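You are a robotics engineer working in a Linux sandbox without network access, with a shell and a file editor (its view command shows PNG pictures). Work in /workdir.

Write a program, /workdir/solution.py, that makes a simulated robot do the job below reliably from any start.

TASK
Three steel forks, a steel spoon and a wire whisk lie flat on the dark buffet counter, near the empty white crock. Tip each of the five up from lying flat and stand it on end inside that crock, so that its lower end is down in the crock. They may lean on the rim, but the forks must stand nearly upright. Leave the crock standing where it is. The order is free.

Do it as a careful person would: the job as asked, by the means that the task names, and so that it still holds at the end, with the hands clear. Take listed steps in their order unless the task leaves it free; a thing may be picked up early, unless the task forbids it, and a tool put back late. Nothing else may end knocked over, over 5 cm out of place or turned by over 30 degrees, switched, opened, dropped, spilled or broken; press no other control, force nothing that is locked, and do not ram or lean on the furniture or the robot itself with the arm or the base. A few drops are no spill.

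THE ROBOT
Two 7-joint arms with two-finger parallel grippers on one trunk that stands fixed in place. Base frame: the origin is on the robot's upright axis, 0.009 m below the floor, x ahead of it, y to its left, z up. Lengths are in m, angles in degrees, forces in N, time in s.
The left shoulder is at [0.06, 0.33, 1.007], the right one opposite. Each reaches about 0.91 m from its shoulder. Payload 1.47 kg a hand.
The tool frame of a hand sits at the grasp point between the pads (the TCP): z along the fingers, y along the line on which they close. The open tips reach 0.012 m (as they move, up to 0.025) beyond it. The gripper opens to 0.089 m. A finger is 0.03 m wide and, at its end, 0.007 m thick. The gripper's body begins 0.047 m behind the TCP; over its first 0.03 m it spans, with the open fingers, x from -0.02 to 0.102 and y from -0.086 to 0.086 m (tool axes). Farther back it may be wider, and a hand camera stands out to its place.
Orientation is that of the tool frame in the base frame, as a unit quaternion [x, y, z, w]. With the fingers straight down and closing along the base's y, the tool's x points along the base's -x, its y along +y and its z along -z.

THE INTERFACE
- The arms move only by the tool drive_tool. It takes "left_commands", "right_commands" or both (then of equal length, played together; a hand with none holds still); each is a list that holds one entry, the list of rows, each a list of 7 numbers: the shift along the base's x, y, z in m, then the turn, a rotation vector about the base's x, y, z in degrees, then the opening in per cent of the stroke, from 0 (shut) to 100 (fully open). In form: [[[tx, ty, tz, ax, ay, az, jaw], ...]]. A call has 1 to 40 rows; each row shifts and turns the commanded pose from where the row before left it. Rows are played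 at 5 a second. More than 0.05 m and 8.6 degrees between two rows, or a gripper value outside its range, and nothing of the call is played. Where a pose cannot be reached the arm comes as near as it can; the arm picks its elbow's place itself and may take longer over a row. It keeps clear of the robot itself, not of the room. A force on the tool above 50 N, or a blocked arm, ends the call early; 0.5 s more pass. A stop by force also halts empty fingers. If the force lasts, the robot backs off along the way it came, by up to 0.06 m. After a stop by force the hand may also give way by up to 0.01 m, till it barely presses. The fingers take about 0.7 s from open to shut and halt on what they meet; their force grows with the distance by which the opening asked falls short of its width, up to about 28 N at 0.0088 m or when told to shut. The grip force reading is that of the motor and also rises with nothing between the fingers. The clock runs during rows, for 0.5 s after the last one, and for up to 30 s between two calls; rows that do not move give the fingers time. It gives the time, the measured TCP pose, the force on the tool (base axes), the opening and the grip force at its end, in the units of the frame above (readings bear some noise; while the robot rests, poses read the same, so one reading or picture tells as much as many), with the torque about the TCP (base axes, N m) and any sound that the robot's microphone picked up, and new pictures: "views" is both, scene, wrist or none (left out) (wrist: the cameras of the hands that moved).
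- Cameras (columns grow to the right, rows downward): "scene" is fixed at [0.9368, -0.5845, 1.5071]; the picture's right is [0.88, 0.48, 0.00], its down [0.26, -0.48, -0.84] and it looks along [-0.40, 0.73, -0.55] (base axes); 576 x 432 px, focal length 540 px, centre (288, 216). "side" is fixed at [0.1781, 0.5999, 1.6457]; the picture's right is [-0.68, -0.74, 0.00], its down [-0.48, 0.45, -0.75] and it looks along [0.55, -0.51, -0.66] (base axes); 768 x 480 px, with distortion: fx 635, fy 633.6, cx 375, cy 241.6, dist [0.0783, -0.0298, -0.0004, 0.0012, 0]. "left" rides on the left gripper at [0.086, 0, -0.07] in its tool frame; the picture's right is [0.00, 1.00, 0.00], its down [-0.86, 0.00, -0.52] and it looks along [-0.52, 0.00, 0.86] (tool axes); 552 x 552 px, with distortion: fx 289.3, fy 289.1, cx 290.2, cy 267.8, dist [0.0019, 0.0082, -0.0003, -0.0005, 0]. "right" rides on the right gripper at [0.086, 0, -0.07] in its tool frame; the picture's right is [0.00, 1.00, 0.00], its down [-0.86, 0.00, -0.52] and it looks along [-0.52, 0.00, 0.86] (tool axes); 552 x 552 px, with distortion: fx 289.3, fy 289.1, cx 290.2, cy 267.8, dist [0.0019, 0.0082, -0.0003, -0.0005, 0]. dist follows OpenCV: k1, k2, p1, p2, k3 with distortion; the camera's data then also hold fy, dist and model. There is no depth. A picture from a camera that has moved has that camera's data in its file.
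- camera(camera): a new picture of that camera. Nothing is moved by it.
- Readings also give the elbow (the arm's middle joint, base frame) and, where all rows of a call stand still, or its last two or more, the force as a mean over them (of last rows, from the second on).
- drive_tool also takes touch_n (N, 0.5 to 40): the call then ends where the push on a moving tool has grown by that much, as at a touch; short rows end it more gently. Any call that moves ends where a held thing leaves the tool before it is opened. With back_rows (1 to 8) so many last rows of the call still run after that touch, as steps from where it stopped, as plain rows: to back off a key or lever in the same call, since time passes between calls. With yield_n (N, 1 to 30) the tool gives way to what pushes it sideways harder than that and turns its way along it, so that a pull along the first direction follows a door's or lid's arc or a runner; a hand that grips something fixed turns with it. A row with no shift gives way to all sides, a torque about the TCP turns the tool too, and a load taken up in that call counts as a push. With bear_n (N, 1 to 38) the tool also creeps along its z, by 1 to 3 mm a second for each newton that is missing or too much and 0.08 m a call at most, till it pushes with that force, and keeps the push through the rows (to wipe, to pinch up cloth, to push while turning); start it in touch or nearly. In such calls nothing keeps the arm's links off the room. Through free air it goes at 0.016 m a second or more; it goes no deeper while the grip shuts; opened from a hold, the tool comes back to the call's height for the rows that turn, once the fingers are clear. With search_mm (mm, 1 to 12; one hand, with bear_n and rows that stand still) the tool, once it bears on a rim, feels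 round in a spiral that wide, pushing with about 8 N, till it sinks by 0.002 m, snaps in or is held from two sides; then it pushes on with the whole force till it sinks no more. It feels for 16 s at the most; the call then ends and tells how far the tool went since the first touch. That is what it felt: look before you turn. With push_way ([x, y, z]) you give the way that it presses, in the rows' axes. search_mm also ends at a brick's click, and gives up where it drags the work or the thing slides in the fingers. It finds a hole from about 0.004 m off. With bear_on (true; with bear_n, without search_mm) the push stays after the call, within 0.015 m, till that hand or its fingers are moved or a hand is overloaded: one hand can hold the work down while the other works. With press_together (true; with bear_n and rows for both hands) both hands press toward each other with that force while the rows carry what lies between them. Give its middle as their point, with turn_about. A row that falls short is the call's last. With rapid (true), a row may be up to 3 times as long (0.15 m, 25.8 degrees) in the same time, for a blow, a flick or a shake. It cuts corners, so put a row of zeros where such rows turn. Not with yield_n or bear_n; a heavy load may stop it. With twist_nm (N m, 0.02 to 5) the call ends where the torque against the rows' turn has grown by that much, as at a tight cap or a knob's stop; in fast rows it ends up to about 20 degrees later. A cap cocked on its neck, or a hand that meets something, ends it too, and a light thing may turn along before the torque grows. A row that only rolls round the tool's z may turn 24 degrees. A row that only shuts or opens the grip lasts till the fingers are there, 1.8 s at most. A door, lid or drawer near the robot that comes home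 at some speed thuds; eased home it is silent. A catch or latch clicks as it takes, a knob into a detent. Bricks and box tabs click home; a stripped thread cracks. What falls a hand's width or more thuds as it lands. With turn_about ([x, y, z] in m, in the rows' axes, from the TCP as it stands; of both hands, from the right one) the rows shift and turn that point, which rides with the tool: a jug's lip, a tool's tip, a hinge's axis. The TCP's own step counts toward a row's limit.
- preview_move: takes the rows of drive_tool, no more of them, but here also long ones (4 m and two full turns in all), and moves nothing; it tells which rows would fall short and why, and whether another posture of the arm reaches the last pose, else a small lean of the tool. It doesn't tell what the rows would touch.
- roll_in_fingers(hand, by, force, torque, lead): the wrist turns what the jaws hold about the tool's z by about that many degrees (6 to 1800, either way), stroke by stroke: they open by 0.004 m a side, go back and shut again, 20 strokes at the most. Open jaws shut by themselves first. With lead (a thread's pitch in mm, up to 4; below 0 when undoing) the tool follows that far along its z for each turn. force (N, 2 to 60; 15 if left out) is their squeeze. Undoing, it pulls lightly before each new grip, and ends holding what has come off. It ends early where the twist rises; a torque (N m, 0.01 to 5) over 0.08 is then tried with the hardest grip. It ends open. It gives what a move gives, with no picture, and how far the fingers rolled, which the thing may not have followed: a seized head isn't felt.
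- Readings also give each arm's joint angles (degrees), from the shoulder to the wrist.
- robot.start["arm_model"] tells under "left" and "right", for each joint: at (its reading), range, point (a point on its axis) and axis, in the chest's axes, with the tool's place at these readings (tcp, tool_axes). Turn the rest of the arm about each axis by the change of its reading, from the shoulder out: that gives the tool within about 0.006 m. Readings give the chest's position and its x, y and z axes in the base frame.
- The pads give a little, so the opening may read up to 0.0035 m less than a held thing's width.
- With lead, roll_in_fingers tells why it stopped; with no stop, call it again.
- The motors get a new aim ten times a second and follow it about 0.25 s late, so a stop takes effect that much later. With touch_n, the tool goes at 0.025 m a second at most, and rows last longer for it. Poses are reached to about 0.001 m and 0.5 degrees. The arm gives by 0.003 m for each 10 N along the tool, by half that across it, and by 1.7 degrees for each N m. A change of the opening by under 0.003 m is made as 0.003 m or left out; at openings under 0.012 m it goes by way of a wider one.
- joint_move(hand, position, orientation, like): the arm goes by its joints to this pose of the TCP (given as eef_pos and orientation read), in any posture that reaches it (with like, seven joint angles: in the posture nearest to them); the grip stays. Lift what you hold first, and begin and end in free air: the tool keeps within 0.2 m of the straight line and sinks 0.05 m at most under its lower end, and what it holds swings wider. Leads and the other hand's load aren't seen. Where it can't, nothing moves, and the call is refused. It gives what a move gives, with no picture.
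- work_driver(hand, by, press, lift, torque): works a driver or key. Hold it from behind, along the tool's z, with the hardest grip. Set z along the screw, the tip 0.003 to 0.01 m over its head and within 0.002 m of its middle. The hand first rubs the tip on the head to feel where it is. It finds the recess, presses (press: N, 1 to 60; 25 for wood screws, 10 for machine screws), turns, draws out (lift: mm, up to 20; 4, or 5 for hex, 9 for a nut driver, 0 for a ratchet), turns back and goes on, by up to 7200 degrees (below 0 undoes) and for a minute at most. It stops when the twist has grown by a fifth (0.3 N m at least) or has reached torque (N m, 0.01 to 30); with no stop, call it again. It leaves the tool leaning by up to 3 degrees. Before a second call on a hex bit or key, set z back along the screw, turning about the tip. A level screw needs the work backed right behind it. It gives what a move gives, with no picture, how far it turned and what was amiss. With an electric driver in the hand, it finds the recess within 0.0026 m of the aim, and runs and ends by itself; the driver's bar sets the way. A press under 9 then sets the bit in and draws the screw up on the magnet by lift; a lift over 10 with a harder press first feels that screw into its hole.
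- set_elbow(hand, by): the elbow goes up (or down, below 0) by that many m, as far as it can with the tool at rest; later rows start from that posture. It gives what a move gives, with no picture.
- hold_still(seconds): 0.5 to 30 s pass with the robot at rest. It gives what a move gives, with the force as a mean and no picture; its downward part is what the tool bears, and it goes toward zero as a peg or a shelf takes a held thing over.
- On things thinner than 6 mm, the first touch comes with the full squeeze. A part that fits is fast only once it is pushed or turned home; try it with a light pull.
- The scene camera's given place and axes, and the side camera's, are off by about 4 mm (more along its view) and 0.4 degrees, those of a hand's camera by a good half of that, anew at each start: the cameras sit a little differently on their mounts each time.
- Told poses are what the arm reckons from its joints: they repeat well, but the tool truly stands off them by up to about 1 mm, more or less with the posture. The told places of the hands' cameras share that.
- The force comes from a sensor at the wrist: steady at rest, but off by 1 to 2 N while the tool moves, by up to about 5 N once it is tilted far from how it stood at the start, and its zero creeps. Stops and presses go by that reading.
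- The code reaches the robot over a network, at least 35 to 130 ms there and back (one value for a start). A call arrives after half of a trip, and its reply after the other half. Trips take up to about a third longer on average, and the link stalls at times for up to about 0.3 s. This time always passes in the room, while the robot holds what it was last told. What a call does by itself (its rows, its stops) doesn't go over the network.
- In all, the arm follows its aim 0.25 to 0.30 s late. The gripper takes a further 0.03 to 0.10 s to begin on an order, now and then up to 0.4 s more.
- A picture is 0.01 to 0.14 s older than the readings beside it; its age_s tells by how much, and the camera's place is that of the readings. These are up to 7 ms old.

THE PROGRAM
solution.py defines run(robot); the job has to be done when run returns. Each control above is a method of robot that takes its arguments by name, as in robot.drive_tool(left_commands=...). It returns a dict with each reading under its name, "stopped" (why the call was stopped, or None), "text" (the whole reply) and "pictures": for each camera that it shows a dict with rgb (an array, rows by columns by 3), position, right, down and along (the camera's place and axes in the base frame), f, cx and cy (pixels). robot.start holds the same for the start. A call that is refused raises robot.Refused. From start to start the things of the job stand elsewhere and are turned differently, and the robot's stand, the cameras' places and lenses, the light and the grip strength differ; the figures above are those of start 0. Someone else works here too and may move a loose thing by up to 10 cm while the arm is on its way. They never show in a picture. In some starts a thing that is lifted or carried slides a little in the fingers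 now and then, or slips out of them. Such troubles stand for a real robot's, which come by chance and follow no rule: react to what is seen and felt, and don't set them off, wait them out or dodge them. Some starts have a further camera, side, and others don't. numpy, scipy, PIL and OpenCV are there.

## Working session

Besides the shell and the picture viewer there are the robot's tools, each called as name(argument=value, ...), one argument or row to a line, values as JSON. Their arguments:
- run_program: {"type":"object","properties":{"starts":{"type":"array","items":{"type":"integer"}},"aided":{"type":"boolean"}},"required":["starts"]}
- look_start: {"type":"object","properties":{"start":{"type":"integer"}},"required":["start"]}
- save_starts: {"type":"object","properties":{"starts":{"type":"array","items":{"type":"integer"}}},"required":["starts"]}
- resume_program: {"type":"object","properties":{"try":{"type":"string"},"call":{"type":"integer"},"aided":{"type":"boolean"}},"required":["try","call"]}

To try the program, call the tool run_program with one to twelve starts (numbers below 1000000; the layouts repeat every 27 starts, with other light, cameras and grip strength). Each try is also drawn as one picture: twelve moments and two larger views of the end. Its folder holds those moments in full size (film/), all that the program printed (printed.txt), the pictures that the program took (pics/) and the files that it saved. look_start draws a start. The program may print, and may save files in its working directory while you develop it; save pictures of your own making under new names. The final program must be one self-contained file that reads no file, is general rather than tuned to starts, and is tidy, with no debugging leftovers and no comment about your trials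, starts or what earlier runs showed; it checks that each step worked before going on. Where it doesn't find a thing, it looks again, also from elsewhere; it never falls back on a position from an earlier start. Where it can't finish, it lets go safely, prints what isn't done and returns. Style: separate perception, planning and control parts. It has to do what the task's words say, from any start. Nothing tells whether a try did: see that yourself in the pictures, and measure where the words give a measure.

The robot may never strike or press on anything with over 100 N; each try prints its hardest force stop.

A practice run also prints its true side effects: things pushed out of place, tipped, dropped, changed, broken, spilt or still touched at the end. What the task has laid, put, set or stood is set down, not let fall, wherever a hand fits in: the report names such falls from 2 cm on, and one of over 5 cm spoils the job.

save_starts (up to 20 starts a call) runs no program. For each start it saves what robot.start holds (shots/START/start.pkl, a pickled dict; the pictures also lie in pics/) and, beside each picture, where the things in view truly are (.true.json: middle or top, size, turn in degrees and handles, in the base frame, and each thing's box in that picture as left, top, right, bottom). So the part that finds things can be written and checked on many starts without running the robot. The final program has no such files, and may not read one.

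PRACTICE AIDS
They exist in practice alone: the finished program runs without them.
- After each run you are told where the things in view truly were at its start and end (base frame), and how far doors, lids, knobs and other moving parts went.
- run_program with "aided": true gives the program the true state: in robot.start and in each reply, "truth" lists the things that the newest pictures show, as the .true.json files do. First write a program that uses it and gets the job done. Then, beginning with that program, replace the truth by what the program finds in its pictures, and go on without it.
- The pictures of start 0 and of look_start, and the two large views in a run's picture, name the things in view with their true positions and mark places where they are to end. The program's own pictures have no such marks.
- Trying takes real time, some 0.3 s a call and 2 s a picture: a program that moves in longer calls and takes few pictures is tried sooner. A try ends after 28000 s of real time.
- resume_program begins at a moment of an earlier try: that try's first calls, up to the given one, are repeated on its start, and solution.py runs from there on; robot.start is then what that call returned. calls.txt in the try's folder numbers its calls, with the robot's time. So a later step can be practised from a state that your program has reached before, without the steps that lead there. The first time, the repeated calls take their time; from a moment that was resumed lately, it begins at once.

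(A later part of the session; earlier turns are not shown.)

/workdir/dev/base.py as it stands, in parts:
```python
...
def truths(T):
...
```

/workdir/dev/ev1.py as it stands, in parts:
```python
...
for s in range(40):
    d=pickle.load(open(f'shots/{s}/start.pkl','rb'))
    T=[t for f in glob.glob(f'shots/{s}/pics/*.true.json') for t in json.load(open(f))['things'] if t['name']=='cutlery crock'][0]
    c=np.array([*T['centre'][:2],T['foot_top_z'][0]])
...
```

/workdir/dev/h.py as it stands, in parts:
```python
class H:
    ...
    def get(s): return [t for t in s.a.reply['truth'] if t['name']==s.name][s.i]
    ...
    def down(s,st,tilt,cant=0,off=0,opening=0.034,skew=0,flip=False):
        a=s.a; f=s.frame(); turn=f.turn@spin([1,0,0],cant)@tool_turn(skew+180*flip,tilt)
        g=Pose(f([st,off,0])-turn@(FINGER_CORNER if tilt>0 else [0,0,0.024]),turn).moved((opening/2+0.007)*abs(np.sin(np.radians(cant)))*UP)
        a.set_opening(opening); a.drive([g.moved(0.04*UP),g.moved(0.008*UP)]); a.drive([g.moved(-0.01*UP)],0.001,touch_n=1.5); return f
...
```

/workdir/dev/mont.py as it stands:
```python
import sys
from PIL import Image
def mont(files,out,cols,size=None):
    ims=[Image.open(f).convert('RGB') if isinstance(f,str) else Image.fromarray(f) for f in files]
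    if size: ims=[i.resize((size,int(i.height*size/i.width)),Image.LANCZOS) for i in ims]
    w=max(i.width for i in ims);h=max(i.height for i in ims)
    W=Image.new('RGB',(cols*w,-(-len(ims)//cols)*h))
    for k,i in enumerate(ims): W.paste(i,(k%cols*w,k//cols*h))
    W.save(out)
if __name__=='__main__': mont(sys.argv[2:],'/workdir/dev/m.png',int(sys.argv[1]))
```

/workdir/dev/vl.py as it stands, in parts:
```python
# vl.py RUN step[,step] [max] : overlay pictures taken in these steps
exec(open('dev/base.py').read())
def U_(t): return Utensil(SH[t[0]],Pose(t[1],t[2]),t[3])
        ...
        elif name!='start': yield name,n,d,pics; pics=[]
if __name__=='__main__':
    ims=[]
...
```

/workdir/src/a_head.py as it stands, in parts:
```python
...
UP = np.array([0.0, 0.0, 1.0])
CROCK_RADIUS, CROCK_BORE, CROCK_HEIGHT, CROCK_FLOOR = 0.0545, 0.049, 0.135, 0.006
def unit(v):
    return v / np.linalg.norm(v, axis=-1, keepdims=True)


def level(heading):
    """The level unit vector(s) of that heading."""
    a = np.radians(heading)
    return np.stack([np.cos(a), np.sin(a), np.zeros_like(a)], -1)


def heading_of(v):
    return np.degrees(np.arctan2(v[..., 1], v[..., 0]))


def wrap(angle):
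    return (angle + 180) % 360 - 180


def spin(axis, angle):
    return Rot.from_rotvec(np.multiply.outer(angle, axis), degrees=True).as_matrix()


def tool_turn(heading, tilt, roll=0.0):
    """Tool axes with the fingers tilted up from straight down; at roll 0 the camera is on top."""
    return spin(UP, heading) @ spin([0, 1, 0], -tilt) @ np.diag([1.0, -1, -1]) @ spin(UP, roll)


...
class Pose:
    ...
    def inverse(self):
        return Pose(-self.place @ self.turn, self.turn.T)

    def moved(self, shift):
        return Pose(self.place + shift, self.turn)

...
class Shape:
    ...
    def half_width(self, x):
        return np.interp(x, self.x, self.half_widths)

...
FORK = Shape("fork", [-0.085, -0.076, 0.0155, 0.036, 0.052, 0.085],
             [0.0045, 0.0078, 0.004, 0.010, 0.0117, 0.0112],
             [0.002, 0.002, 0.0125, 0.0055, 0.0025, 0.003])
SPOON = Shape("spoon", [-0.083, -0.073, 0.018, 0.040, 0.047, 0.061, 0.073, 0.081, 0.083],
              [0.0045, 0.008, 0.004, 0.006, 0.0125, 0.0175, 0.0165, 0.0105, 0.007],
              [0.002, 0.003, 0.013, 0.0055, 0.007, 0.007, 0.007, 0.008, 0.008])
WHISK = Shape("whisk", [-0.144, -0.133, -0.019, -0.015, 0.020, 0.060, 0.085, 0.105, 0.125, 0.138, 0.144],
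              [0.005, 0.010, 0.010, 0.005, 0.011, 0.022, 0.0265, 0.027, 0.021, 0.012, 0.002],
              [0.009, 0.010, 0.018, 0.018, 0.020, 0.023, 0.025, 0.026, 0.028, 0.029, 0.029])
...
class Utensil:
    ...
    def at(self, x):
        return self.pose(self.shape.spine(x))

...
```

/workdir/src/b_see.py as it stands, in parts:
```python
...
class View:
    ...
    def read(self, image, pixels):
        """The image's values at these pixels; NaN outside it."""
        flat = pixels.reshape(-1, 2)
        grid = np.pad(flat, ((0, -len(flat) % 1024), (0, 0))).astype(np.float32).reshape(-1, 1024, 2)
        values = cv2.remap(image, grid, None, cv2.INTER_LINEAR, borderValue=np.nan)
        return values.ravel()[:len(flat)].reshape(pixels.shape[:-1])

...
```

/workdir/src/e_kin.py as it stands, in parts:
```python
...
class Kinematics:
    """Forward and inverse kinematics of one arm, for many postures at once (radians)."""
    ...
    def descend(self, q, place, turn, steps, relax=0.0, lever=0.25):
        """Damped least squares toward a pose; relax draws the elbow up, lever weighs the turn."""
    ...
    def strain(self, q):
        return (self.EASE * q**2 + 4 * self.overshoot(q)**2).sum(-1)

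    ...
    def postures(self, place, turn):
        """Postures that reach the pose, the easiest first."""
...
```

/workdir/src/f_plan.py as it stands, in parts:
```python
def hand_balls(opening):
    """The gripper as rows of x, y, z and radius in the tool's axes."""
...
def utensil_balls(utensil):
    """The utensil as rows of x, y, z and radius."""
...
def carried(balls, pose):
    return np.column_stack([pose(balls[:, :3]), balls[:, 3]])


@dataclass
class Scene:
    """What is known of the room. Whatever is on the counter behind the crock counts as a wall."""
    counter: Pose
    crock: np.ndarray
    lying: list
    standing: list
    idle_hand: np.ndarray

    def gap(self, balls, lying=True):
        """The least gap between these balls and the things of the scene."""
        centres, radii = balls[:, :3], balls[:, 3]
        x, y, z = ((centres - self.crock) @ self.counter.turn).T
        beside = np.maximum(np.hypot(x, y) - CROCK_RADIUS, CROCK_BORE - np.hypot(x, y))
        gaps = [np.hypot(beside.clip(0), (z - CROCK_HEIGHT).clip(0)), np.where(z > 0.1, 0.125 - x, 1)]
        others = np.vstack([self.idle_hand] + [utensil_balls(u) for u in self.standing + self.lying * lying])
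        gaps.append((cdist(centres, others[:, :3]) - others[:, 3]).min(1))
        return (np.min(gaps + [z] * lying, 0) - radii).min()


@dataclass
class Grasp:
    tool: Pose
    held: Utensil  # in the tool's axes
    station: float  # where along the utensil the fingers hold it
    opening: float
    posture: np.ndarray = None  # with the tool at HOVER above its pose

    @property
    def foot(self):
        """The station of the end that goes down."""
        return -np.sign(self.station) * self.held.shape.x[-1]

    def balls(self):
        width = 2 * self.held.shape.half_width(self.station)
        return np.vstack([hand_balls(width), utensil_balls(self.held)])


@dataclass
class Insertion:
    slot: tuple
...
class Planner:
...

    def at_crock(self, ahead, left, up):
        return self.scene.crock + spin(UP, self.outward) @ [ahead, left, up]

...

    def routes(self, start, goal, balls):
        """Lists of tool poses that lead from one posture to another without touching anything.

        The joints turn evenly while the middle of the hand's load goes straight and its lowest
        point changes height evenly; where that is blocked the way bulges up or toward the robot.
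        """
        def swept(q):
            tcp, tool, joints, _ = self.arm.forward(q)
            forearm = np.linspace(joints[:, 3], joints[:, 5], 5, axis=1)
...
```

```bash
cd /workdir && for s in 0 1 16; do echo == $s; grep -v '^$' runs/012_start$s/printed.txt | grep -v '^# insertion' | grep -m1 -B14 '# confirm.*wh ' | grep -v 'crock seen' | cut -c1-130 | sed 's/q \[[^]]*\]//'; done
```

```text
== 0
      53 drive r {'views': 'wrist'} t 101.0 [0.5788, -0.3579, 1.2792] F [2.8, -0.2, -0.4] w 0.0887 q [-23, -2, -5, 92, 65, 88, -88
# inspect score 0.77 shift [-1.  0. -7.] turn [ -0. -12.  -2.] centre [0.773 0.024 1.151] crock [0.8819 0.0679 0.8594]
      55 drive l {} t 104.2 [0.8663, 0.0724, 1.1996] F [-0.4, -0.4, -0.9] w 0.0445   
      0      > wh [0.87, 0.072, 1.156] y-22 t86
      56 drive l {'touch_n': 2.5} t 111.0 [0.9177, 0.0946, 1.063] F [-0.3, -0.2, -0.8] w 0.0445   
      0      > wh [0.91, 0.09, 1.02] y13 t75
      57 drive l {'touch_n': 1.0} t 114.8 [0.9181, 0.0943, 1.0485] F [-0.5, 0.0, -0.4] w 0.0445   st
      0      > wh [0.91, 0.09, 1.006] y12 t74
      58 drive l {} t 116.4 [0.9181, 0.0943, 1.0485] F [-0.7, 0.2, 0.2] w 0.0695   
      0      > sp [0.896, 0.035, 0.946] y114 t79; wh [0.914, 0.09, 1.004] y13 t72
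      59 drive l {} t 119.6 [0.8332, 0.1357, 1.1156] F [-0.7, 0.0, 0.0] w 0.0695   
      60 drive l {'views': 'wrist'} t 120.5 [0.8332, 0.1354, 1.1161] F [-0.6, 0.2, -0.1] w 0.0695   
      61 drive r {'views': 'wrist'} t 121.3 [0.5788, -0.3579, 1.2792] F [3.1, -0.2, -0.1] w 0.0887 q [-23, -2, -5, 92, 65, 88, -88
# confirm None T sp [0.896, 0.035, 0.946] y114 t79 [0.863, 1.029]; wh [0.914, 0.09, 1.004] y13 t72 [0.857, 1.152]
== 1
      0      > wh [0.706, 0.058, 1.137] y137 t96
# inspect score 0.68 shift [-8.  0. -3.] turn [  1. -11.   0.] centre [0.706 0.058 1.135] crock [0.8286 0.094  0.8493]
      55 drive l {} t 100.9 [0.8175, 0.0948, 1.1968] F [-0.6, 1.8, -2.6] w 0.0455   
      0      > wh [0.819, 0.094, 1.149] y-16 t85
      56 drive l {'touch_n': 2.5} t 107.9 [0.8752, 0.12, 1.0533] F [-0.2, 1.6, -2.3] w 0.0455   
      0      > wh [0.863, 0.114, 1.007] y14 t71
      57 drive l {'touch_n': 1.0} t 111.0 [0.8755, 0.1193, 1.043] F [-0.5, 1.3, -2.3] w 0.0455   stop
      0      > wh [0.863, 0.113, 0.997] y14 t71; sp [0.842, 0.058, 0.936] y110 t79
      58 drive l {} t 112.4 [0.8756, 0.1194, 1.0432] F [0.0, 1.3, -1.5] w 0.0713   
      0      > wh [0.852, 0.11, 0.982] y17 t63
      59 drive l {} t 115.6 [0.7876, 0.1514, 1.1115] F [0.1, 1.7, -2.0] w 0.0713   
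      60 drive l {'views': 'wrist'} t 116.5 [0.7876, 0.1512, 1.1122] F [-0.1, 1.5, -1.8] w 0.0713   
      61 drive r {'views': 'wrist'} t 117.3 [0.543, -0.3409, 1.2781] F [0.3, -0.2, 0.5] w 0.0888  
# confirm None T sp [0.842, 0.058, 0.936] y110 t79 [0.853, 1.018]; wh [0.852, 0.11, 0.982] y17 t63 [0.841, 1.123]
== 16
# inspect score 0.59 shift [-5.  1.  0.] turn [ 1. -7. -1.] centre [0.712 0.23  1.143] crock [0.7885 0.3065 0.8532]
      0      > wh [0.713, 0.231, 1.152] y-141 t92
      73 drive l {} t 136.3 [0.7799, 0.3029, 1.1948] F [-1.2, -0.6, 0.5] w 0.0407   
      0      > wh [0.78, 0.304, 1.158] y2 t85
      74 drive l {'touch_n': 2.5} t 143.4 [0.8279, 0.3407, 1.0546] F [-1.1, -0.3, 0.3] w 0.0396 q [-126, -67, 96, 87, 111, 34, -42
      0      > wh [0.819, 0.334, 1.021] y29 t66
      75 drive l {'touch_n': 1.0} t 147.4 [0.8283, 0.3406, 1.0393] F [-1.1, 0.0, 0.1] w 0.0396 
      0      > cu [0.785, 0.308, 0.922] y7 t0; wh [0.817, 0.333, 1.007] y29 t62
      76 drive l {} t 148.8 [0.8283, 0.3405, 1.0398] F [-1.1, -0.1, 1.1] w 0.0644   
      0      > sp [0.803, 0.277, 0.942] y-47 t80; wh [0.806, 0.33, 0.991] y36 t57
      77 drive l {} t 152.0 [0.7345, 0.3382, 1.1092] F [-1.3, -0.4, 0.9] w 0.0644   
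      0      > wh [0.804, 0.327, 0.989] y35 t55
      78 drive l {'views': 'wrist'} t 152.9 [0.7348, 0.3379, 1.1093] F [-1.1, -0.2, 1.0] w 0.0644 q [-107, -57, 84, 107, 106, 36, 
      79 drive r {'views': 'wrist'} t 153.8 [0.6168, -0.1895, 1.2783] F [0.0, -0.2, -0.2] w 0.0888   
# confirm None T sp [0.803, 0.277, 0.942] y-47 t80 [0.86, 1.025]; wh [0.804, 0.327, 0.989] y35 t55 [0.854, 1.123]
```

```bash
cd /workdir && cp -r src dev/src_v1 && python3 - <<'E'
import re
s=open('src/f_plan.py').read()
head=s[:s.index('@dataclass\nclass Grasp')]
tail=s[s.index('    def at_crock'):]
mid='''@dataclass
class Grasp:
    tool: Pose  # where the fingers shut
    held: Utensil  # in the tool's axes
    station: float  # where along the utensil the fingers hold it
    opening: float
    posture: np.ndarray = None  # with the tool at HOVER above its pose

    @property
    def foot(self):
        """The station of the end that goes down."""
        return self.held.shape.x[0 if self.held.shape is WHISK else -1]

    @property
    def width(self):
        return 2 * self.held.shape.half_width(self.station)

    @property
    def slack(self):
        """How much wider the fingers open to let go in the crock."""
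        return 0.025 if self.held.shape is WHISK else 0.009

    def balls(self):
        return np.vstack([hand_balls(self.width), utensil_balls(self.held)])


@dataclass
class Insertion:
    way_in: list  # tool poses from above the rim to the crock's floor
    way_over: list  # from there to leaning on the rim
    way_out: list
    posture: np.ndarray  # at the first pose


HOVER = 0.06
SAME_POSTURE = 2.0  # no joint differs by more between postures with the wrist wound the same way
FINGER_CORNER = np.array([-0.015, 0.0, 0.024])
BRINK = -0.045  # the station of a fork or spoon that is laid on the counter's edge
# Places in the crock: bearing from the far side toward the left, and the foot's distance from the middle.
SLOTS = {SPOON: [(-55, 0.018), (-70, 0.018)], WHISK: [(40, 0.0), (65, 0.0)],
         FORK: [(120, 0.026), (-120, 0.026), (180, 0.026)]}


class Planner:
    """Chooses grasps, places in the crock and ways between them that one arm can do."""

    def __init__(self, kinematics, scene):
        self.arm, self.scene = kinematics, scene
        self.random, self.variety = np.random.default_rng(0), 0.0

    @property
    def outward(self):
        return heading_of(self.scene.crock - self.arm.shoulder)

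    def ranked(self, choices):
        """Orders pairs of cost and choice; with some variety a choice that failed is not repeated."""
        return [choice for _, choice in sorted(choices, key=lambda c: c[0] + self.variety * self.random.random())]

    def posture_for(self, poses, near, within=np.inf):
        """A posture for the first pose from which the arm can follow the others, or None."""
        first = self.arm.postures(poses[0].place, poses[0].turn)
        first = first[np.abs(first - near).max(1) < within]
        q, cost = first, self.arm.strain(first) + 0.1 * ((first - near) ** 2).sum(1)
        for pose in poses[1:] if len(first) else []:
            after, error = self.arm.descend(q, pose.place, pose.turn, 15)
            q, cost = after, cost + np.where(error < 5e-4, self.arm.strain(after) / len(poses), np.inf)
        return first[cost.argmin()] if np.isfinite(cost).any() else None

    def neck_grasps(self, utensil):
        """The fingertips take a fork or spoon in the middle, where it arches up from the counter."""
        for way, tilt, skew, station in itertools.product((0, 180), (0, 20, 35, 50), (0, -15, 15, -30, 30), (-0.002, 0.018)):
            heading = heading_of(utensil.pose.turn[:, 0]) + way
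            spot = utensil.pose([station, 0, -FINGER_CORNER[0] * np.sin(np.radians(tilt))])
            square, tool = (Pose(spot - FINGER_CORNER[2] * turn[:, 2], turn)
                            for turn in (tool_turn(heading, tilt), tool_turn(heading + skew, tilt)))
            cost = abs(wrap(heading - self.outward)) / 120 + tilt / 60 + abs(skew) / 8 + station / 0.01
            yield cost, Grasp(tool, Utensil(utensil.shape, square.inverse() @ utensil.pose), station, 0.03 + abs(skew) / 2000)

    def handle_grasps(self, utensil):
        """The pads take the whole end of a handle that stands out over the counter's edge."""
        station = utensil.shape.x[0] + 0.011
        for tilt in (45, 38, 30):
            turn = tool_turn(heading_of(utensil.pose.turn[:, 0]), tilt)
            tool = Pose(utensil.pose([station, 0, -0.01]) - turn @ FINGER_CORNER, turn)
            yield -tilt / 10, Grasp(tool, Utensil(utensil.shape, tool.inverse() @ utensil.pose), station, 0.036)

    def whisk_grasps(self, whisk):
        """The fingers take the cone of wires from above, so that the handle can hang down."""
        for way, tilt, cant, station in itertools.product((1, -1), range(-20, 31, 10), (0, -8, 8, -15, 15), (0.04, 0.07)):
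            axis = whisk.pose.turn[:, 0]
            heading = heading_of(way * axis)
            turn = spin(axis, cant) @ tool_turn(heading, tilt)
            tool = Pose(whisk.at(station) - 0.008 * turn[:, 2], turn)
            opening = 2 * WHISK.half_width(station + 0.015) + 0.02
            balls = carried(hand_balls(opening), tool)
            tool = tool.moved(max(0, whisk.pose.place[2] - (balls[:, 2] - balls[:, 3]).min()) * UP)
            cost = abs(wrap(heading - self.outward)) / 90 + abs(tilt) / 20 + abs(cant) / 8 + station / 0.03
            yield cost, Grasp(tool, Utensil(WHISK, tool.inverse() @ whisk.pose), station, opening)

    def around(self, utensil):
        """The scene with every other utensil as an obstacle, even close to the counter."""
        others = [u for u in self.scene.standing + self.scene.lying if u is not utensil]
        return replace(self.scene, lying=[], standing=others)

    def doable(self, choices, utensil, near):
        """Those of the grasps that the open hand can come down to, the best first."""
        for grasp in self.ranked(choices):
            poses = [grasp.tool.moved(HOVER * UP), grasp.tool]
            if all(self.around(utensil).gap(carried(hand_balls(grasp.opening), p), False) > 0.001 for p in poses):
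                grasp.posture = self.posture_for(poses, near)
                if grasp.posture is not None:
                    yield grasp

    def overhangs(self, utensil):
        """Whether the handle stands out far enough for the fingers to pass the counter's edge."""
        end, brink = self.scene.counter.inverse()(utensil.at(np.array([utensil.shape.x[0], BRINK])))[:, 0]
        return end < -0.028 and brink - end > 0.03

    def end_grasp(self, utensil, near, pose=None):
        """The best grasp to stand the utensil in the crock with, as it lies or from that pose; or None."""
        laid = Utensil(utensil.shape, pose or utensil.pose)
        if laid.shape is not WHISK and not self.overhangs(laid):
            return None
        choices = self.whisk_grasps(laid) if laid.shape is WHISK else self.handle_grasps(laid)
        return next((g for g in self.doable(choices, utensil, near) if self.insertion(g, g.posture)), None)

    def brink_poses(self, utensil):
        """Places for a fork or spoon with its handle out over the counter's edge."""
        counter = self.scene.counter
        for left, swing in itertools.product(np.arange(-0.18, 0.31, 0.02), (0, -15, 15)):
            turn = spin(UP, swing) @ counter.turn
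            pose = Pose(counter([0, left, 0]) - BRINK * turn[:, 0], turn)
            yield np.linalg.norm(pose.place - utensil.pose.place) / 0.05 + abs(left) / 0.15 + abs(swing) / 15, pose

    def handier_poses(self, utensil):
        """Places on the counter that are nearer to the arm than where the utensil lies."""
        reach = np.linalg.norm(utensil.pose.place - self.arm.shoulder)
        for inland, left in itertools.product((0.09, 0.13), np.arange(-0.15, 0.28, 0.03)):
            place = self.scene.counter([inland, left, 0])
            if np.linalg.norm(place - self.arm.shoulder) < reach - 0.03:
                yield np.linalg.norm(place - self.arm.shoulder) / 0.03, Pose(place, utensil.pose.turn)

    def transfer(self, utensil, near):
        """The grasps with which the utensil is taken up and laid where its end is easier to take, or None."""
        grasps = list(itertools.islice(self.doable(self.neck_grasps(utensil), utensil, near), 6))
        for choices, final in ((self.brink_poses(utensil), True), (self.handier_poses(utensil), False)):
            for pose in self.ranked(choices):
                if self.around(utensil).gap(utensil_balls(Utensil(utensil.shape, pose)), False) < 0.02:
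                    continue
                for grasp in grasps:
                    laid = replace(grasp, tool=pose @ grasp.held.pose.inverse())
                    if any(self.doable([(0, laid)], utensil, grasp.posture)):
                        if not final or self.end_grasp(utensil, laid.posture, pose):
                            return grasp, laid
                        break
        return None

    @staticmethod
    def upright(grasp, foot, heading, toward=0.0, lean=0.0):
        """The tool's pose with the utensil on that foot, leaning that way, and the fingers on that heading."""
        low, high = grasp.held.at(grasp.foot), grasp.held.at(-grasp.foot)
        turn = Rot.align_vectors([UP, level(heading)], [unit(high - low), UP], [1e4, 1])[0].as_matrix()
        turn = spin(level(toward + 90), lean) @ turn
        return Pose(foot - turn @ low, turn)

    def resting_lean(self, grasp, foot, heading, toward):
        """How far the utensil leans that way until it is about to touch the crock's wall."""
        balls = carried(utensil_balls(grasp.held), self.upright(grasp, np.zeros(3), heading))
        leans = np.arange(0, 40, 0.5)
        x, y, z = (balls[:, :3] @ spin(level(toward + 90), -leans) + foot - self.scene.crock).T
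        touching = (np.hypot(x, y) + balls[:, 3:] > CROCK_BORE - 0.003) & (z < CROCK_HEIGHT + 0.004)
        return leans[touching.any(0).argmax()]

    def stances(self, grasp):
        """Ways for the held utensil to stand: its foot, the fingers' heading and the way it leans."""
        shape = grasp.held.shape
        face = heading_of((self.upright(grasp, np.zeros(3), 0) @ grasp.held.pose).turn[:, 2])
        for rank, (bearing, radius) in enumerate(SLOTS[shape]):
            foot = self.scene.crock + radius * level(self.outward + bearing) + CROCK_FLOOR * UP
            facing = 0 if shape is WHISK else np.clip(wrap(2 * (bearing - face)) / 2, -40, 40)
            for swing in (0, -10, 10, -20, 20, -30, 30):
                askew = wrap(2 * (facing + swing + face - bearing)) / 2  # a fork tips over the line of its tines
                toward = bearing + askew * (shape is FORK)
                yield rank + abs(swing) / 31, (foot, self.outward + facing + swing, self.outward + toward)

    def insertion(self, grasp, near, within=np.inf):
        """The best way to stand the held utensil in a free place in the crock, or None."""
        def clear(balls, poses, margin):
            return all(self.scene.gap(carried(balls, pose), False) > margin for pose in poses)

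        for foot, heading, toward in self.ranked(self.stances(grasp)):
            lean = self.resting_lean(grasp, foot, heading, toward)
            way_over = [self.upright(grasp, foot, heading, toward, share * lean) for share in (0.3, 0.55, 0.8, 1)]
            back = way_over[-1].moved(-0.06 * way_over[-1].turn[:, 2])
            way_out = [back, back.moved(0.04 * UP - 0.04 * level(self.outward))]
            if not (clear(utensil_balls(grasp.held), way_over, 0.001)
                    and clear(hand_balls(grasp.width + grasp.slack), way_over[-1:] + way_out, 0.003)):
                continue
            for tilt_back in (0, 8, 16):
                way_in = [self.upright(grasp, foot + (CROCK_HEIGHT + 0.01) * UP, heading, self.outward, -tilt_back),
                          self.upright(grasp, foot + 0.06 * UP, heading), way_over[0].moved(0.012 * UP), way_over[0]]
                if clear(grasp.balls(), way_in, 0.002):
                    posture = self.posture_for(way_in + way_over[-1:] + way_out, near, within)
                    if posture is not None:
                        self.dbg = np.round([heading_of(foot - self.scene.crock + 1e-9) - self.outward, heading - self.outward, toward - self.outward, lean, tilt_back]).astype(int).tolist()
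                        return Insertion(way_in, way_over[1:], way_out, posture)
        return None

'''
tail=tail.replace('''    def routes(''','''    def peering_poses(self):
        """Poses from which the hand's camera looks down into the crock."""
        return [Pose(self.at_crock(ahead, 0, up), tool_turn(self.outward, tilt))
                for ahead in (-0.04, -0.07, -0.11) for up in (0.23, 0.27) for tilt in (50, 60)]

    def routes(''')
open('src/f_plan.py','w').write(head+mid+tail)
E
cat > dev/pl.py <<'E'
exec(open('dev/base.py').read())
def load(s):
    d=pickle.load(open(f'shots/{s}/start.pkl','rb')); T={}
    for f in glob.glob(f'shots/{s}/pics/*.true.json'):
        for t in json.load(open(f))['things']: T[(t['name'],tuple(t.get('centre',())))]=t
    T=list(T.values()); C,U=truths(T)
    h=[-3,-3,-3,-2,-39,-5,-4,7,-47,6,-4,5,-3,-3,-51,6,6,6,4,6,6,-4,-5,-1,-4,6,0][s%27]
    k=min((Kinematics(d,n) for n in('left','right')),key=lambda k:np.linalg.norm(k.shoulder-C))
    U.sort(key=lambda u:[SPOON,WHISK,FORK].index(u.shape))
    return Planner(k,Scene(Pose(C-0.25*level(h),spin(UP,h)),C,U,[],np.array([[9,9,9,0.1]])))
def gd(P,g):
    x=g.tool.turn[:,0]
    return f'hd {wrap(heading_of(x)-P.outward):.0f} tl {np.degrees(np.arcsin(x[2])):.0f} j7 {np.degrees(g.posture[6]):.0f}'
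def sim(P,verbose=True):
    sc=P.scene; near=P.arm.postures(sc.counter.place+0.22*UP,tool_turn(P.outward,45))[0]; out=[]
    for u in list(sc.lying):
        t=time.time(); o=u.shape.name[0]
        for k in range(3):
            g=P.end_grasp(u,near)
            if g: break
            tr=P.transfer(u,near)
            if not tr: break
            old=u.pose; u.pose=tr[1].tool@tr[1].held.pose
            o+=f' [{gd(P,tr[0])} > {np.degrees(tr[1].posture[6]):.0f} d{np.linalg.norm(old.place-u.pose.place):.2f}]'
        sc.lying.remove(u)
        if g is None: out.append(o+f' NONE {time.time()-t:.0f}s'); continue
        I=P.insertion(g,g.posture)
        out.append(f'{o} {gd(P,g)} {P.dbg} {time.time()-t:.0f}s')
        sc.standing.append(Utensil(u.shape,I.way_over[-1]@g.held.pose))
    return out
if __name__=='__main__':
  for s in (map(int,sys.argv[1:]) if sys.argv[1:] else range(27)):
    P=load(s); print('layout',s,round(np.linalg.norm((P.scene.crock-P.arm.shoulder)[:2]),3))
    for o in sim(P): print('   ',o)
E
python3 dev/pl.py 0 1 4 8 16 3
```

```text
layout 0 0.863
    s [hd 23 tl 35 j7 56 > 53 d0.34] NONE 16s
    w hd 49 tl 0 j7 35 [63, 0, 65, 17, 0] 0s
    f [hd 16 tl 20 j7 30 > 32 d0.07] hd 15 tl 45 j7 89 [120, -10, 170, 7, 8] 1s
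    f [hd 15 tl 0 j7 19 > 19 d0.02] hd 15 tl 45 j7 90 [-120, 10, -170, 7, 8] 1s
    f NONE 13s
layout 1 0.804
    s [hd 21 tl 20 j7 47 > 43 d0.06] hd 14 tl 45 j7 97 [-55, -30, -55, 12, 8] 1s
    w hd 29 tl 0 j7 14 [62, -30, 40, 17, 0] 0s
    f [hd 15 tl 0 j7 26 > -153 d0.06] hd 14 tl 45 j7 99 [120, -40, 140, 6, 8] 0s
    f [hd 14 tl 0 j7 19 > 21 d0.03] hd 14 tl 45 j7 99 [-120, 40, -140, 6, 8] 0s
    f [hd -9 tl 0 j7 -10 > 13 d0.02] hd 14 tl 45 j7 -64 [180, 0, 180, 6, 8] 0s
layout 4 0.731
    s NONE 1s
    w hd -54 tl 19 j7 70 [45, -30, 40, 17, 0] 1s
    f [hd 38 tl 0 j7 -38 > 42 d0.02] hd -39 tl 45 j7 109 [120, -40, 140, 6, 0] 0s
    f [hd -39 tl 0 j7 50 > 52 d0.02] hd -39 tl 45 j7 111 [-120, 40, -140, 6, 0] 0s
    f [hd -39 tl 0 j7 54 > 37 d0.22] NONE 47s
layout 8 0.651
    s [hd -34 tl 0 j7 23 > 39 d0.13] hd -37 tl 45 j7 105 [-55, -40, -55, 12, 0] 0s
    w hd -64 tl 10 j7 83 [55, -30, 40, 17, 8] 1s
    f [hd -45 tl 0 j7 48 > -133 d0.05] hd -37 tl 45 j7 114 [120, -40, 140, 6, 0] 0s
    f [hd -37 tl 0 j7 49 > 51 d0.02] hd -37 tl 45 j7 116 [-120, 40, -140, 6, 0] 0s
    f [hd -34 tl 0 j7 46 > 31 d0.26] NONE 74s
layout 16 0.725
    s [hd 14 tl 0 j7 32 > -152 d0.06] hd 8 tl 45 j7 102 [-55, -40, -55, 12, 0] 0s
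    w hd 41 tl 0 j7 21 [47, 0, 40, 17, 0] 0s
    f [hd 14 tl 0 j7 22 > -160 d0.04] hd 8 tl 45 j7 -61 [120, -40, 140, 6, 0] 0s
    f [hd 8 tl 0 j7 11 > 11 d0.02] hd 8 tl 45 j7 -58 [-120, 40, -140, 6, 0] 0s
    f NONE 30s
layout 3 0.748
    s [hd 20 tl 0 j7 33 > 30 d0.10] hd 14 tl 45 j7 103 [-55, -40, -55, 12, 0] 0s
    w hd 14 tl 0 j7 -3 [61, 0, 40, 17, 0] 0s
    f [hd 15 tl 0 j7 25 > 23 d0.04] hd 14 tl 45 j7 103 [120, -40, 140, 6, 0] 0s
    f [hd 14 tl 0 j7 14 > 17 d0.05] hd 14 tl 45 j7 -58 [-120, 40, -140, 6, 0] 0s
    f [hd 27 tl 0 j7 17 > 9 d0.10] hd 14 tl 38 j7 32 [180, 0, 180, 6, 0] 1s
```

```bash
cd /workdir && python3 - <<'E'
s=open('src/f_plan.py').read()
a=s.index('SLOTS = {'); b=s.index('class Planner')
s=s[:a]+'''SLOTS = {SPOON: [(-45, 0.022), (-65, 0.02), (-85, 0.02), (60, 0.022), (180, 0.0)],
         WHISK: [(45, -0.003), (70, -0.003), (45, 0.012), (0, 0.0), (-45, 0.0)],
         FORK: [(108, 0.027), (-112, 0.027), (180, 0.029), (-145, 0.029), (145, 0.029), (80, 0.027), (-80, 0.027)]}


'''+s[b:]
open('src/f_plan.py','w').write(s)
E
cat > dev/p0.py <<'E'
exec(open('dev/pl.py').read().split("if __name__")[0])
P=load(4); sc=P.scene; u=sc.lying[0]
near=P.arm.postures(sc.counter.place+0.22*UP,tool_turn(P.outward,45))[0]
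print([sc.counter.inverse()(x.pose.place).round(3) for x in sc.lying])
G=list(P.doable(P.neck_grasps(u),u,near)); print([gd(P,g) for g in G][:8])
print([round(P.around(u).gap(utensil_balls(Utensil(u.shape,p)),False),3) for p in P.ranked(P.brink_poses(u))])
P=load(0); sc=P.scene; u=sc.lying[0]
p=P.ranked(P.brink_poses(u))[0]
for _,g in P.handle_grasps(Utensil(u.shape,p)):
    print('grasp')
    for _,(foot,heading,toward) in list(P.stances(g))[:21]:
        lean=P.resting_lean(g,foot,heading,toward)
        seated=P.upright(g,foot,heading,toward,lean)
        ps=[P.upright(g,foot+(CROCK_HEIGHT+0.01)*UP,heading,P.outward,-tb) for tb in(0,8,16)]+[P.upright(g,foot+0.06*UP,heading),seated,seated.moved(-0.06*seated.turn[:,2])]
        print(f" {toward-P.outward:.0f}/{heading-P.outward:.0f}:"+''.join('y' if len(P.arm.postures(p.place,p.turn)) else '-' for p in ps),round(1e3*sc.gap(carried(hand_balls(g.width+g.slack),seated),False)),end='')
    print()
E
python3 dev/p0.py
```

```text
[array([ 0.194, -0.16 ,  0.   ]), array([0.133, 0.166, 0.   ]), array([ 0.063, -0.147,  0.   ]), array([0.069, 0.   , 0.   ]), array([0.07, 0.07, 0.  ])]
['hd -34 tl 0 j7 26', 'hd -34 tl 20 j7 38', 'hd -34 tl 35 j7 62', 'hd -34 tl 50 j7 105', 'hd 146 tl 0 j7 -152', 'hd 146 tl 20 j7 -154', 'hd -49 tl 0 j7 41', 'hd -19 tl 0 j7 11']
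[np.float64(0.001), np.float64(-0.0), np.float64(0.001), np.float64(-0.001), np.float64(0.001), np.float64(0.0), np.float64(0.01), np.float64(0.001), np.float64(0.0), np.float64(-0.001), np.float64(0.001), np.float64(0.001), np.float64(0.002), np.float64(0.0), np.float64(0.002), np.float64(-0.001), np.float64(0.002), np.float64(0.001), np.float64(0.001), np.float64(-0.001), np.float64(0.001), np.float64(-0.0), np.float64(0.002), np.float64(0.002), np.float64(0.001), np.float64(0.001), np.float64(-0.0), np.float64(0.0), np.float64(0.001), np.float64(0.004), np.float64(-0.002), np.float64(-0.001), np.float64(-0.002), np.float64(-0.001), np.float64(0.0), np.float64(0.0), np.float64(-0.001), np.float64(0.001), np.float64(-0.001), np.float64(0.0), np.float64(-0.001), np.float64(-0.001), np.float64(0.019), np.float64(-0.0), np.float64(0.001), np.float64(0.006), np.float64(0.01), np.float64(0.0), np.float64(-0.002), np.float64(0.0), np.float64(0.01), np.float64(-0.009), np.float64(-0.0), np.float64(0.009), np.float64(-0.003), np.float64(-0.01), np.float64(-0.007), np.float64(0.016), np.float64(-0.008), np.float64(-0.009), np.float64(0.036), np.float64(-0.002), np.float64(-0.0), np.float64(0.056), np.float64(0.015), np.float64(0.014), np.float64(0.076), np.float64(0.034), np.float64(0.033), np.float64(0.096), np.float64(0.053), np.float64(0.052), np.float64(0.072), np.float64(0.072), np.float64(0.091)]
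grasp
 -45/-40:--y--- 6 -45/-50:------ 6 -45/-30:--y--- 5 -45/-60:------ 5 -45/-20:--y--- 4 -45/-70:------ 4 -45/-10:-yy--- 4 -65/-40:--y--- 4 -65/-50:------ 5 -65/-30:--y--- 4 -65/-60:------ 6 -65/-20:-yy--y 3 -65/-70:------ 6 -65/-10:-yy--y 3 -85/-40:--y--- 3 -85/-50:------ 4 -85/-30:--y--y 3 -85/-60:------ 4 -85/-20:-yy-yy 3 -85/-70:------ 5 -85/-10:-yyyyy 3
grasp
 -45/-40:--y--- 3 -45/-50:------ 3 -45/-30:-yy--- 2 -45/-60:------ 2 -45/-20:-yy--y 2 -45/-70:------ 2 -45/-10:-yyy-y 1 -65/-40:--y--- 1 -65/-50:--y--- 2 -65/-30:-yy--y 1 -65/-60:------ 3 -65/-20:-yyy-y 1 -65/-70:------ 3 -65/-10:-yyyyy 1 -85/-40:--y--y 1 -85/-50:--y--- 1 -85/-30:-yy-yy 1 -85/-60:------ 1 -85/-20:-yyyyy 1 -85/-70:------ 2 -85/-10:-yyyyy 0
grasp
 -45/-40:--y--- -1 -45/-50:--y--- -1 -45/-30:-yyy-y -1 -45/-60:------ -1 -45/-20:-yyy-y -1 -45/-70:------ -1 -45/-10:yyyyyy -1 -65/-40:-yy--y -2 -65/-50:--y--- -1 -65/-30:-yyyyy -2 -65/-60:------ -1 -65/-20:yyyyyy -2 -65/-70:------ -1 -65/-10:yyyyyy -2 -85/-40:-yy-yy -2 -85/-50:--y--- -2 -85/-30:-yyyyy -2 -85/-60:------ -2 -85/-20:yyyyyy -2 -85/-70:------ -1 -85/-10:yyyyyy -2
```

```bash
cd /workdir && python3 - <<'E'
s=open('src/f_plan.py').read()
s=s.replace('''the fingers' heading and the way it leans."""''','''the fingers' heading, the way it leans, and
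        the share of that lean through which the fingers guide it."""''')
s=s.replace('''for swing in (0, -10, 10, -20, 20, -30, 30):
''','''for swing, guided in itertools.product(range(-40, 41, 10), (1, 0.8, 0.6)):
''')
s=s.replace('''                yield rank + abs(swing) / 31, (foot, self.outward + facing + swing, self.outward + toward)
''','''                if abs(facing + swing) <= 50:
                    cost = 1.5 * rank + abs(swing) / 30 + 2 * (1 - guided)
                    yield cost, (foot, self.outward + facing + swing, self.outward + toward, guided)
''')
s=s.replace('''for foot, heading, toward in self.ranked(self.stances(grasp)):
            lean = self.resting_lean(''','''for foot, heading, toward, guided in self.ranked(self.stances(grasp)):
            lean = guided * self.resting_lean(''')
open('src/f_plan.py','w').write(s)
s=open('dev/pl.py').read()
a=s.index('    for u in list(sc.lying)'); b=s.index('    return out')
s=s[:a]+'''    for step in range(20):
        if not sc.lying: break
        t=time.time(); act=None
        first=[u for u in sc.lying if u.shape is sc.lying[0].shape]
        for kind,us in (('s',first),('t',sc.lying),('s',sc.lying[len(first):])):
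            for u in us:
                if kind=='s': act=P.end_grasp(u,near)
                elif u.shape is not WHISK and (u in first or not P.overhangs(u)): act=P.transfer(u,near)
                if act: break
            if act: break
        if not act: out.append('NONE '+' '.join(u.shape.name for u in sc.lying)); break
        if kind=='t':
            old=u.pose; u.pose=act[1].tool@act[1].held.pose
            out.append(f'{u.shape.name[0]}[{gd(P,act[0])} > {np.degrees(act[1].posture[6]):.0f} d{np.linalg.norm(old.place-u.pose.place):.2f}]' if verbose else f'{u.shape.name[0]}>{np.linalg.norm(old.place-u.pose.place)*100:.0f}')
        else:
            sc.lying.remove(u); I=P.insertion(act,act.posture)
            out.append(f'{u.shape.name[0].upper()}{np.degrees(np.arcsin(act.tool.turn[2,0])):.0f}{P.dbg}'.replace(' ',''))
            sc.standing.append(Utensil(u.shape,I.way_over[-1]@act.held.pose))
        if time.time()-t>8: out[-1]+=f'({time.time()-t:.0f}s)'
'''+s[b:]
s=s.replace("; print('layout',s,round(np.linalg.norm((P.scene.crock-P.arm.shoulder)[:2]),3))\n    for o in sim(P): print('   ',o)","; print(s,*sim(P,False),flush=True)")
open('dev/pl.py','w').write(s)
E
(python3 dev/pl.py 0 1 2 3 4 5 6 7 8 9 10 11 12 13 > /tmp/a.txt &  python3 dev/pl.py 14 15 16 17 18 19 20 21 22 23 24 25 26 > /tmp/b.txt; wait); cat /tmp/a.txt /tmp/b.txt
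```

```text
0 s>6 S45[-85,-10,-85,7,8] W0[45,-20,45,12,0] f>7 F45[108,-10,170,8,8] f>2 F45[-112,10,-170,7,8] NONE fork
1 s>6 S45[-45,-20,-45,10,0] W0[-135,-20,45,18,0] f>6 F45[108,-40,140,6,8] f>3 F45[-112,40,-140,6,8] f>2 F45[180,0,180,5,8]
2 s>10 S45[-45,-30,-45,10,0] W0[-135,0,45,18,0] f>3 F45[108,-40,140,6,8] f>2 F45[-112,40,-140,6,8] f>4 F45[180,-10,170,4,0]
3 s>10 S45[-45,-40,-45,11,0] W0[-135,0,45,18,0] f>4 F45[108,-40,140,6,0] f>5 F45[-112,40,-140,6,0] f>10 F45[180,-10,170,4,0]
4 f>5 s>15 S45[-45,-40,-45,11,0] W19[-135,-20,45,18,16] F45[108,-40,140,6,0] f>2 F45[-112,40,-140,6,0] f>3 F45[-180,-10,170,4,0]
5 s>5 S45[-45,-30,-45,10,0] W0[-135,-20,45,18,0] f>5 F45[108,-40,140,6,0] f>5 F45[-112,40,-140,6,0] f>15 F45[180,-10,170,4,0]
6 s>4 S45[-45,-40,-45,11,8] W0[-135,-20,45,18,0] f>4 F45[108,-40,140,6,0] f>5 F45[-112,40,-140,6,0] f>6 F45[180,-10,170,4,0]
7 s>5 S45[-45,-40,-45,11,0] W0[-135,0,45,18,0] f>5 F45[108,-40,140,6,0] f>2 F45[-112,40,-140,6,0] f>3 F45[-180,-10,170,4,0]
8 s>13 S45[-45,-40,-45,11,0] W10[-135,-30,45,18,8] f>5 F45[108,-40,140,6,0] f>2 F45[-112,40,-140,6,0] f>13 F45[180,-10,170,4,0]
9 s>9 S45[-45,-40,-45,11,0] W0[-135,0,45,18,0] f>2 F45[108,-40,140,6,0] f>2 F45[-112,40,-140,6,0] f>3 F45[180,-10,170,4,0]
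10 s>8 S45[-45,-40,-45,11,0] W0[-135,-20,45,18,0] f>4 F45[108,-40,140,6,0] f>4 F45[-112,40,-140,6,0] f>9 F45[180,-10,170,4,0]
11 s>12 S45[-45,-40,-45,11,0] W0[-135,0,45,18,0] f>9 F45[108,-40,140,6,0] f>3 F45[-112,40,-140,6,0] f>3 F45[180,-10,170,4,0]
12 s>12 S45[-45,-30,-45,10,0] W0[-135,0,45,18,0] f>3 F45[108,-40,140,6,8] f>3 F45[-112,40,-140,6,8] f>3 F45[180,-10,170,4,0]
13 s>33 S45[-45,-30,-45,10,0] W0[-135,0,45,18,0] f>3 F45[108,-40,140,6,8] f>2 F45[-112,40,-140,6,8] f>5 F45[180,0,180,5,8]
14 s>3 S38[-45,-40,-45,9,0] W20[-135,-20,45,18,8] f>11 F45[108,-40,140,6,0] f>2 F45[-112,40,-140,6,0] f>3 F45[180,-10,170,4,0]
15 s>2 S45[-45,-40,-45,11,0] W0[-135,0,45,18,0] f>9 F45[108,-40,140,6,0] f>3 F45[-112,40,-140,6,0] f>3 F38[180,-10,170,4,0]
16 s>6 S45[-45,-40,-45,11,0] W0[-135,0,45,18,0] f>4 F45[108,-40,140,6,0] f>2 F45[-112,40,-140,6,0] f>3 F45[180,-10,170,4,0]
17 s>8 S45[-45,-40,-45,11,0] W0[-135,-20,45,18,0] f>8 F45[108,-40,140,6,0] f>3 F45[-112,40,-140,6,0] f>3 F38[180,-10,170,4,0]
18 s>6 S45[-45,-40,-45,11,0] W0[-135,0,45,18,0] f>3 F45[108,-40,140,6,0] f>4 F45[-112,40,-140,6,0] f>6 F45[180,-10,170,4,0]
19 s>12 S45[-45,-40,-45,11,0] W0[-135,0,45,18,0] f>3 F45[108,-40,140,6,0] f>3 F45[-112,40,-140,6,0] f>3 F45[180,-10,170,4,0]
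20 s>11 S45[-45,-40,-45,11,0] W0[-135,-20,45,18,0] f>3 F45[108,-40,140,6,0] f>3 F45[-112,40,-140,6,0] f>3 F45[180,-10,170,4,0]
21 s>2 S45[-45,-30,-45,10,0] W0[-135,-20,45,18,0] f>3 F45[108,-40,140,6,8] f>2 F45[-112,40,-140,6,8] f>3 F45[180,-10,170,4,0]
22 s>13 S45[-45,-30,-45,10,0] W0[-135,0,45,18,0] f>3 F45[108,-40,140,6,8] f>2 F45[-112,40,-140,6,8] f>7 F45[180,-10,170,4,0]
23 s>6 S45[-45,-40,-45,11,0] W0[-135,0,45,18,0] f>2 F45[108,-40,140,6,0] f>2 F45[-112,40,-140,6,0] f>3 F45[180,-10,170,4,0]
24 s>10 S45[-45,-40,-45,11,0] W0[-135,0,45,18,0] f>12 F45[108,-40,140,6,0] f>3 F45[-112,40,-140,6,0] f>6 F45[180,-10,170,4,0]
25 s>4 S45[-45,-40,-45,11,0] W0[-135,-20,45,18,0] f>8 F45[108,-40,140,6,0] f>2 F45[-112,40,-140,6,0] f>3 F45[180,-10,170,4,0]
26 s>12 S45[-45,-40,-45,11,0] W0[-135,0,45,18,0] f>3 F45[108,-40,140,6,0] f>2 F45[-112,40,-140,6,0] f>3 F45[180,-10,170,4,0]
```

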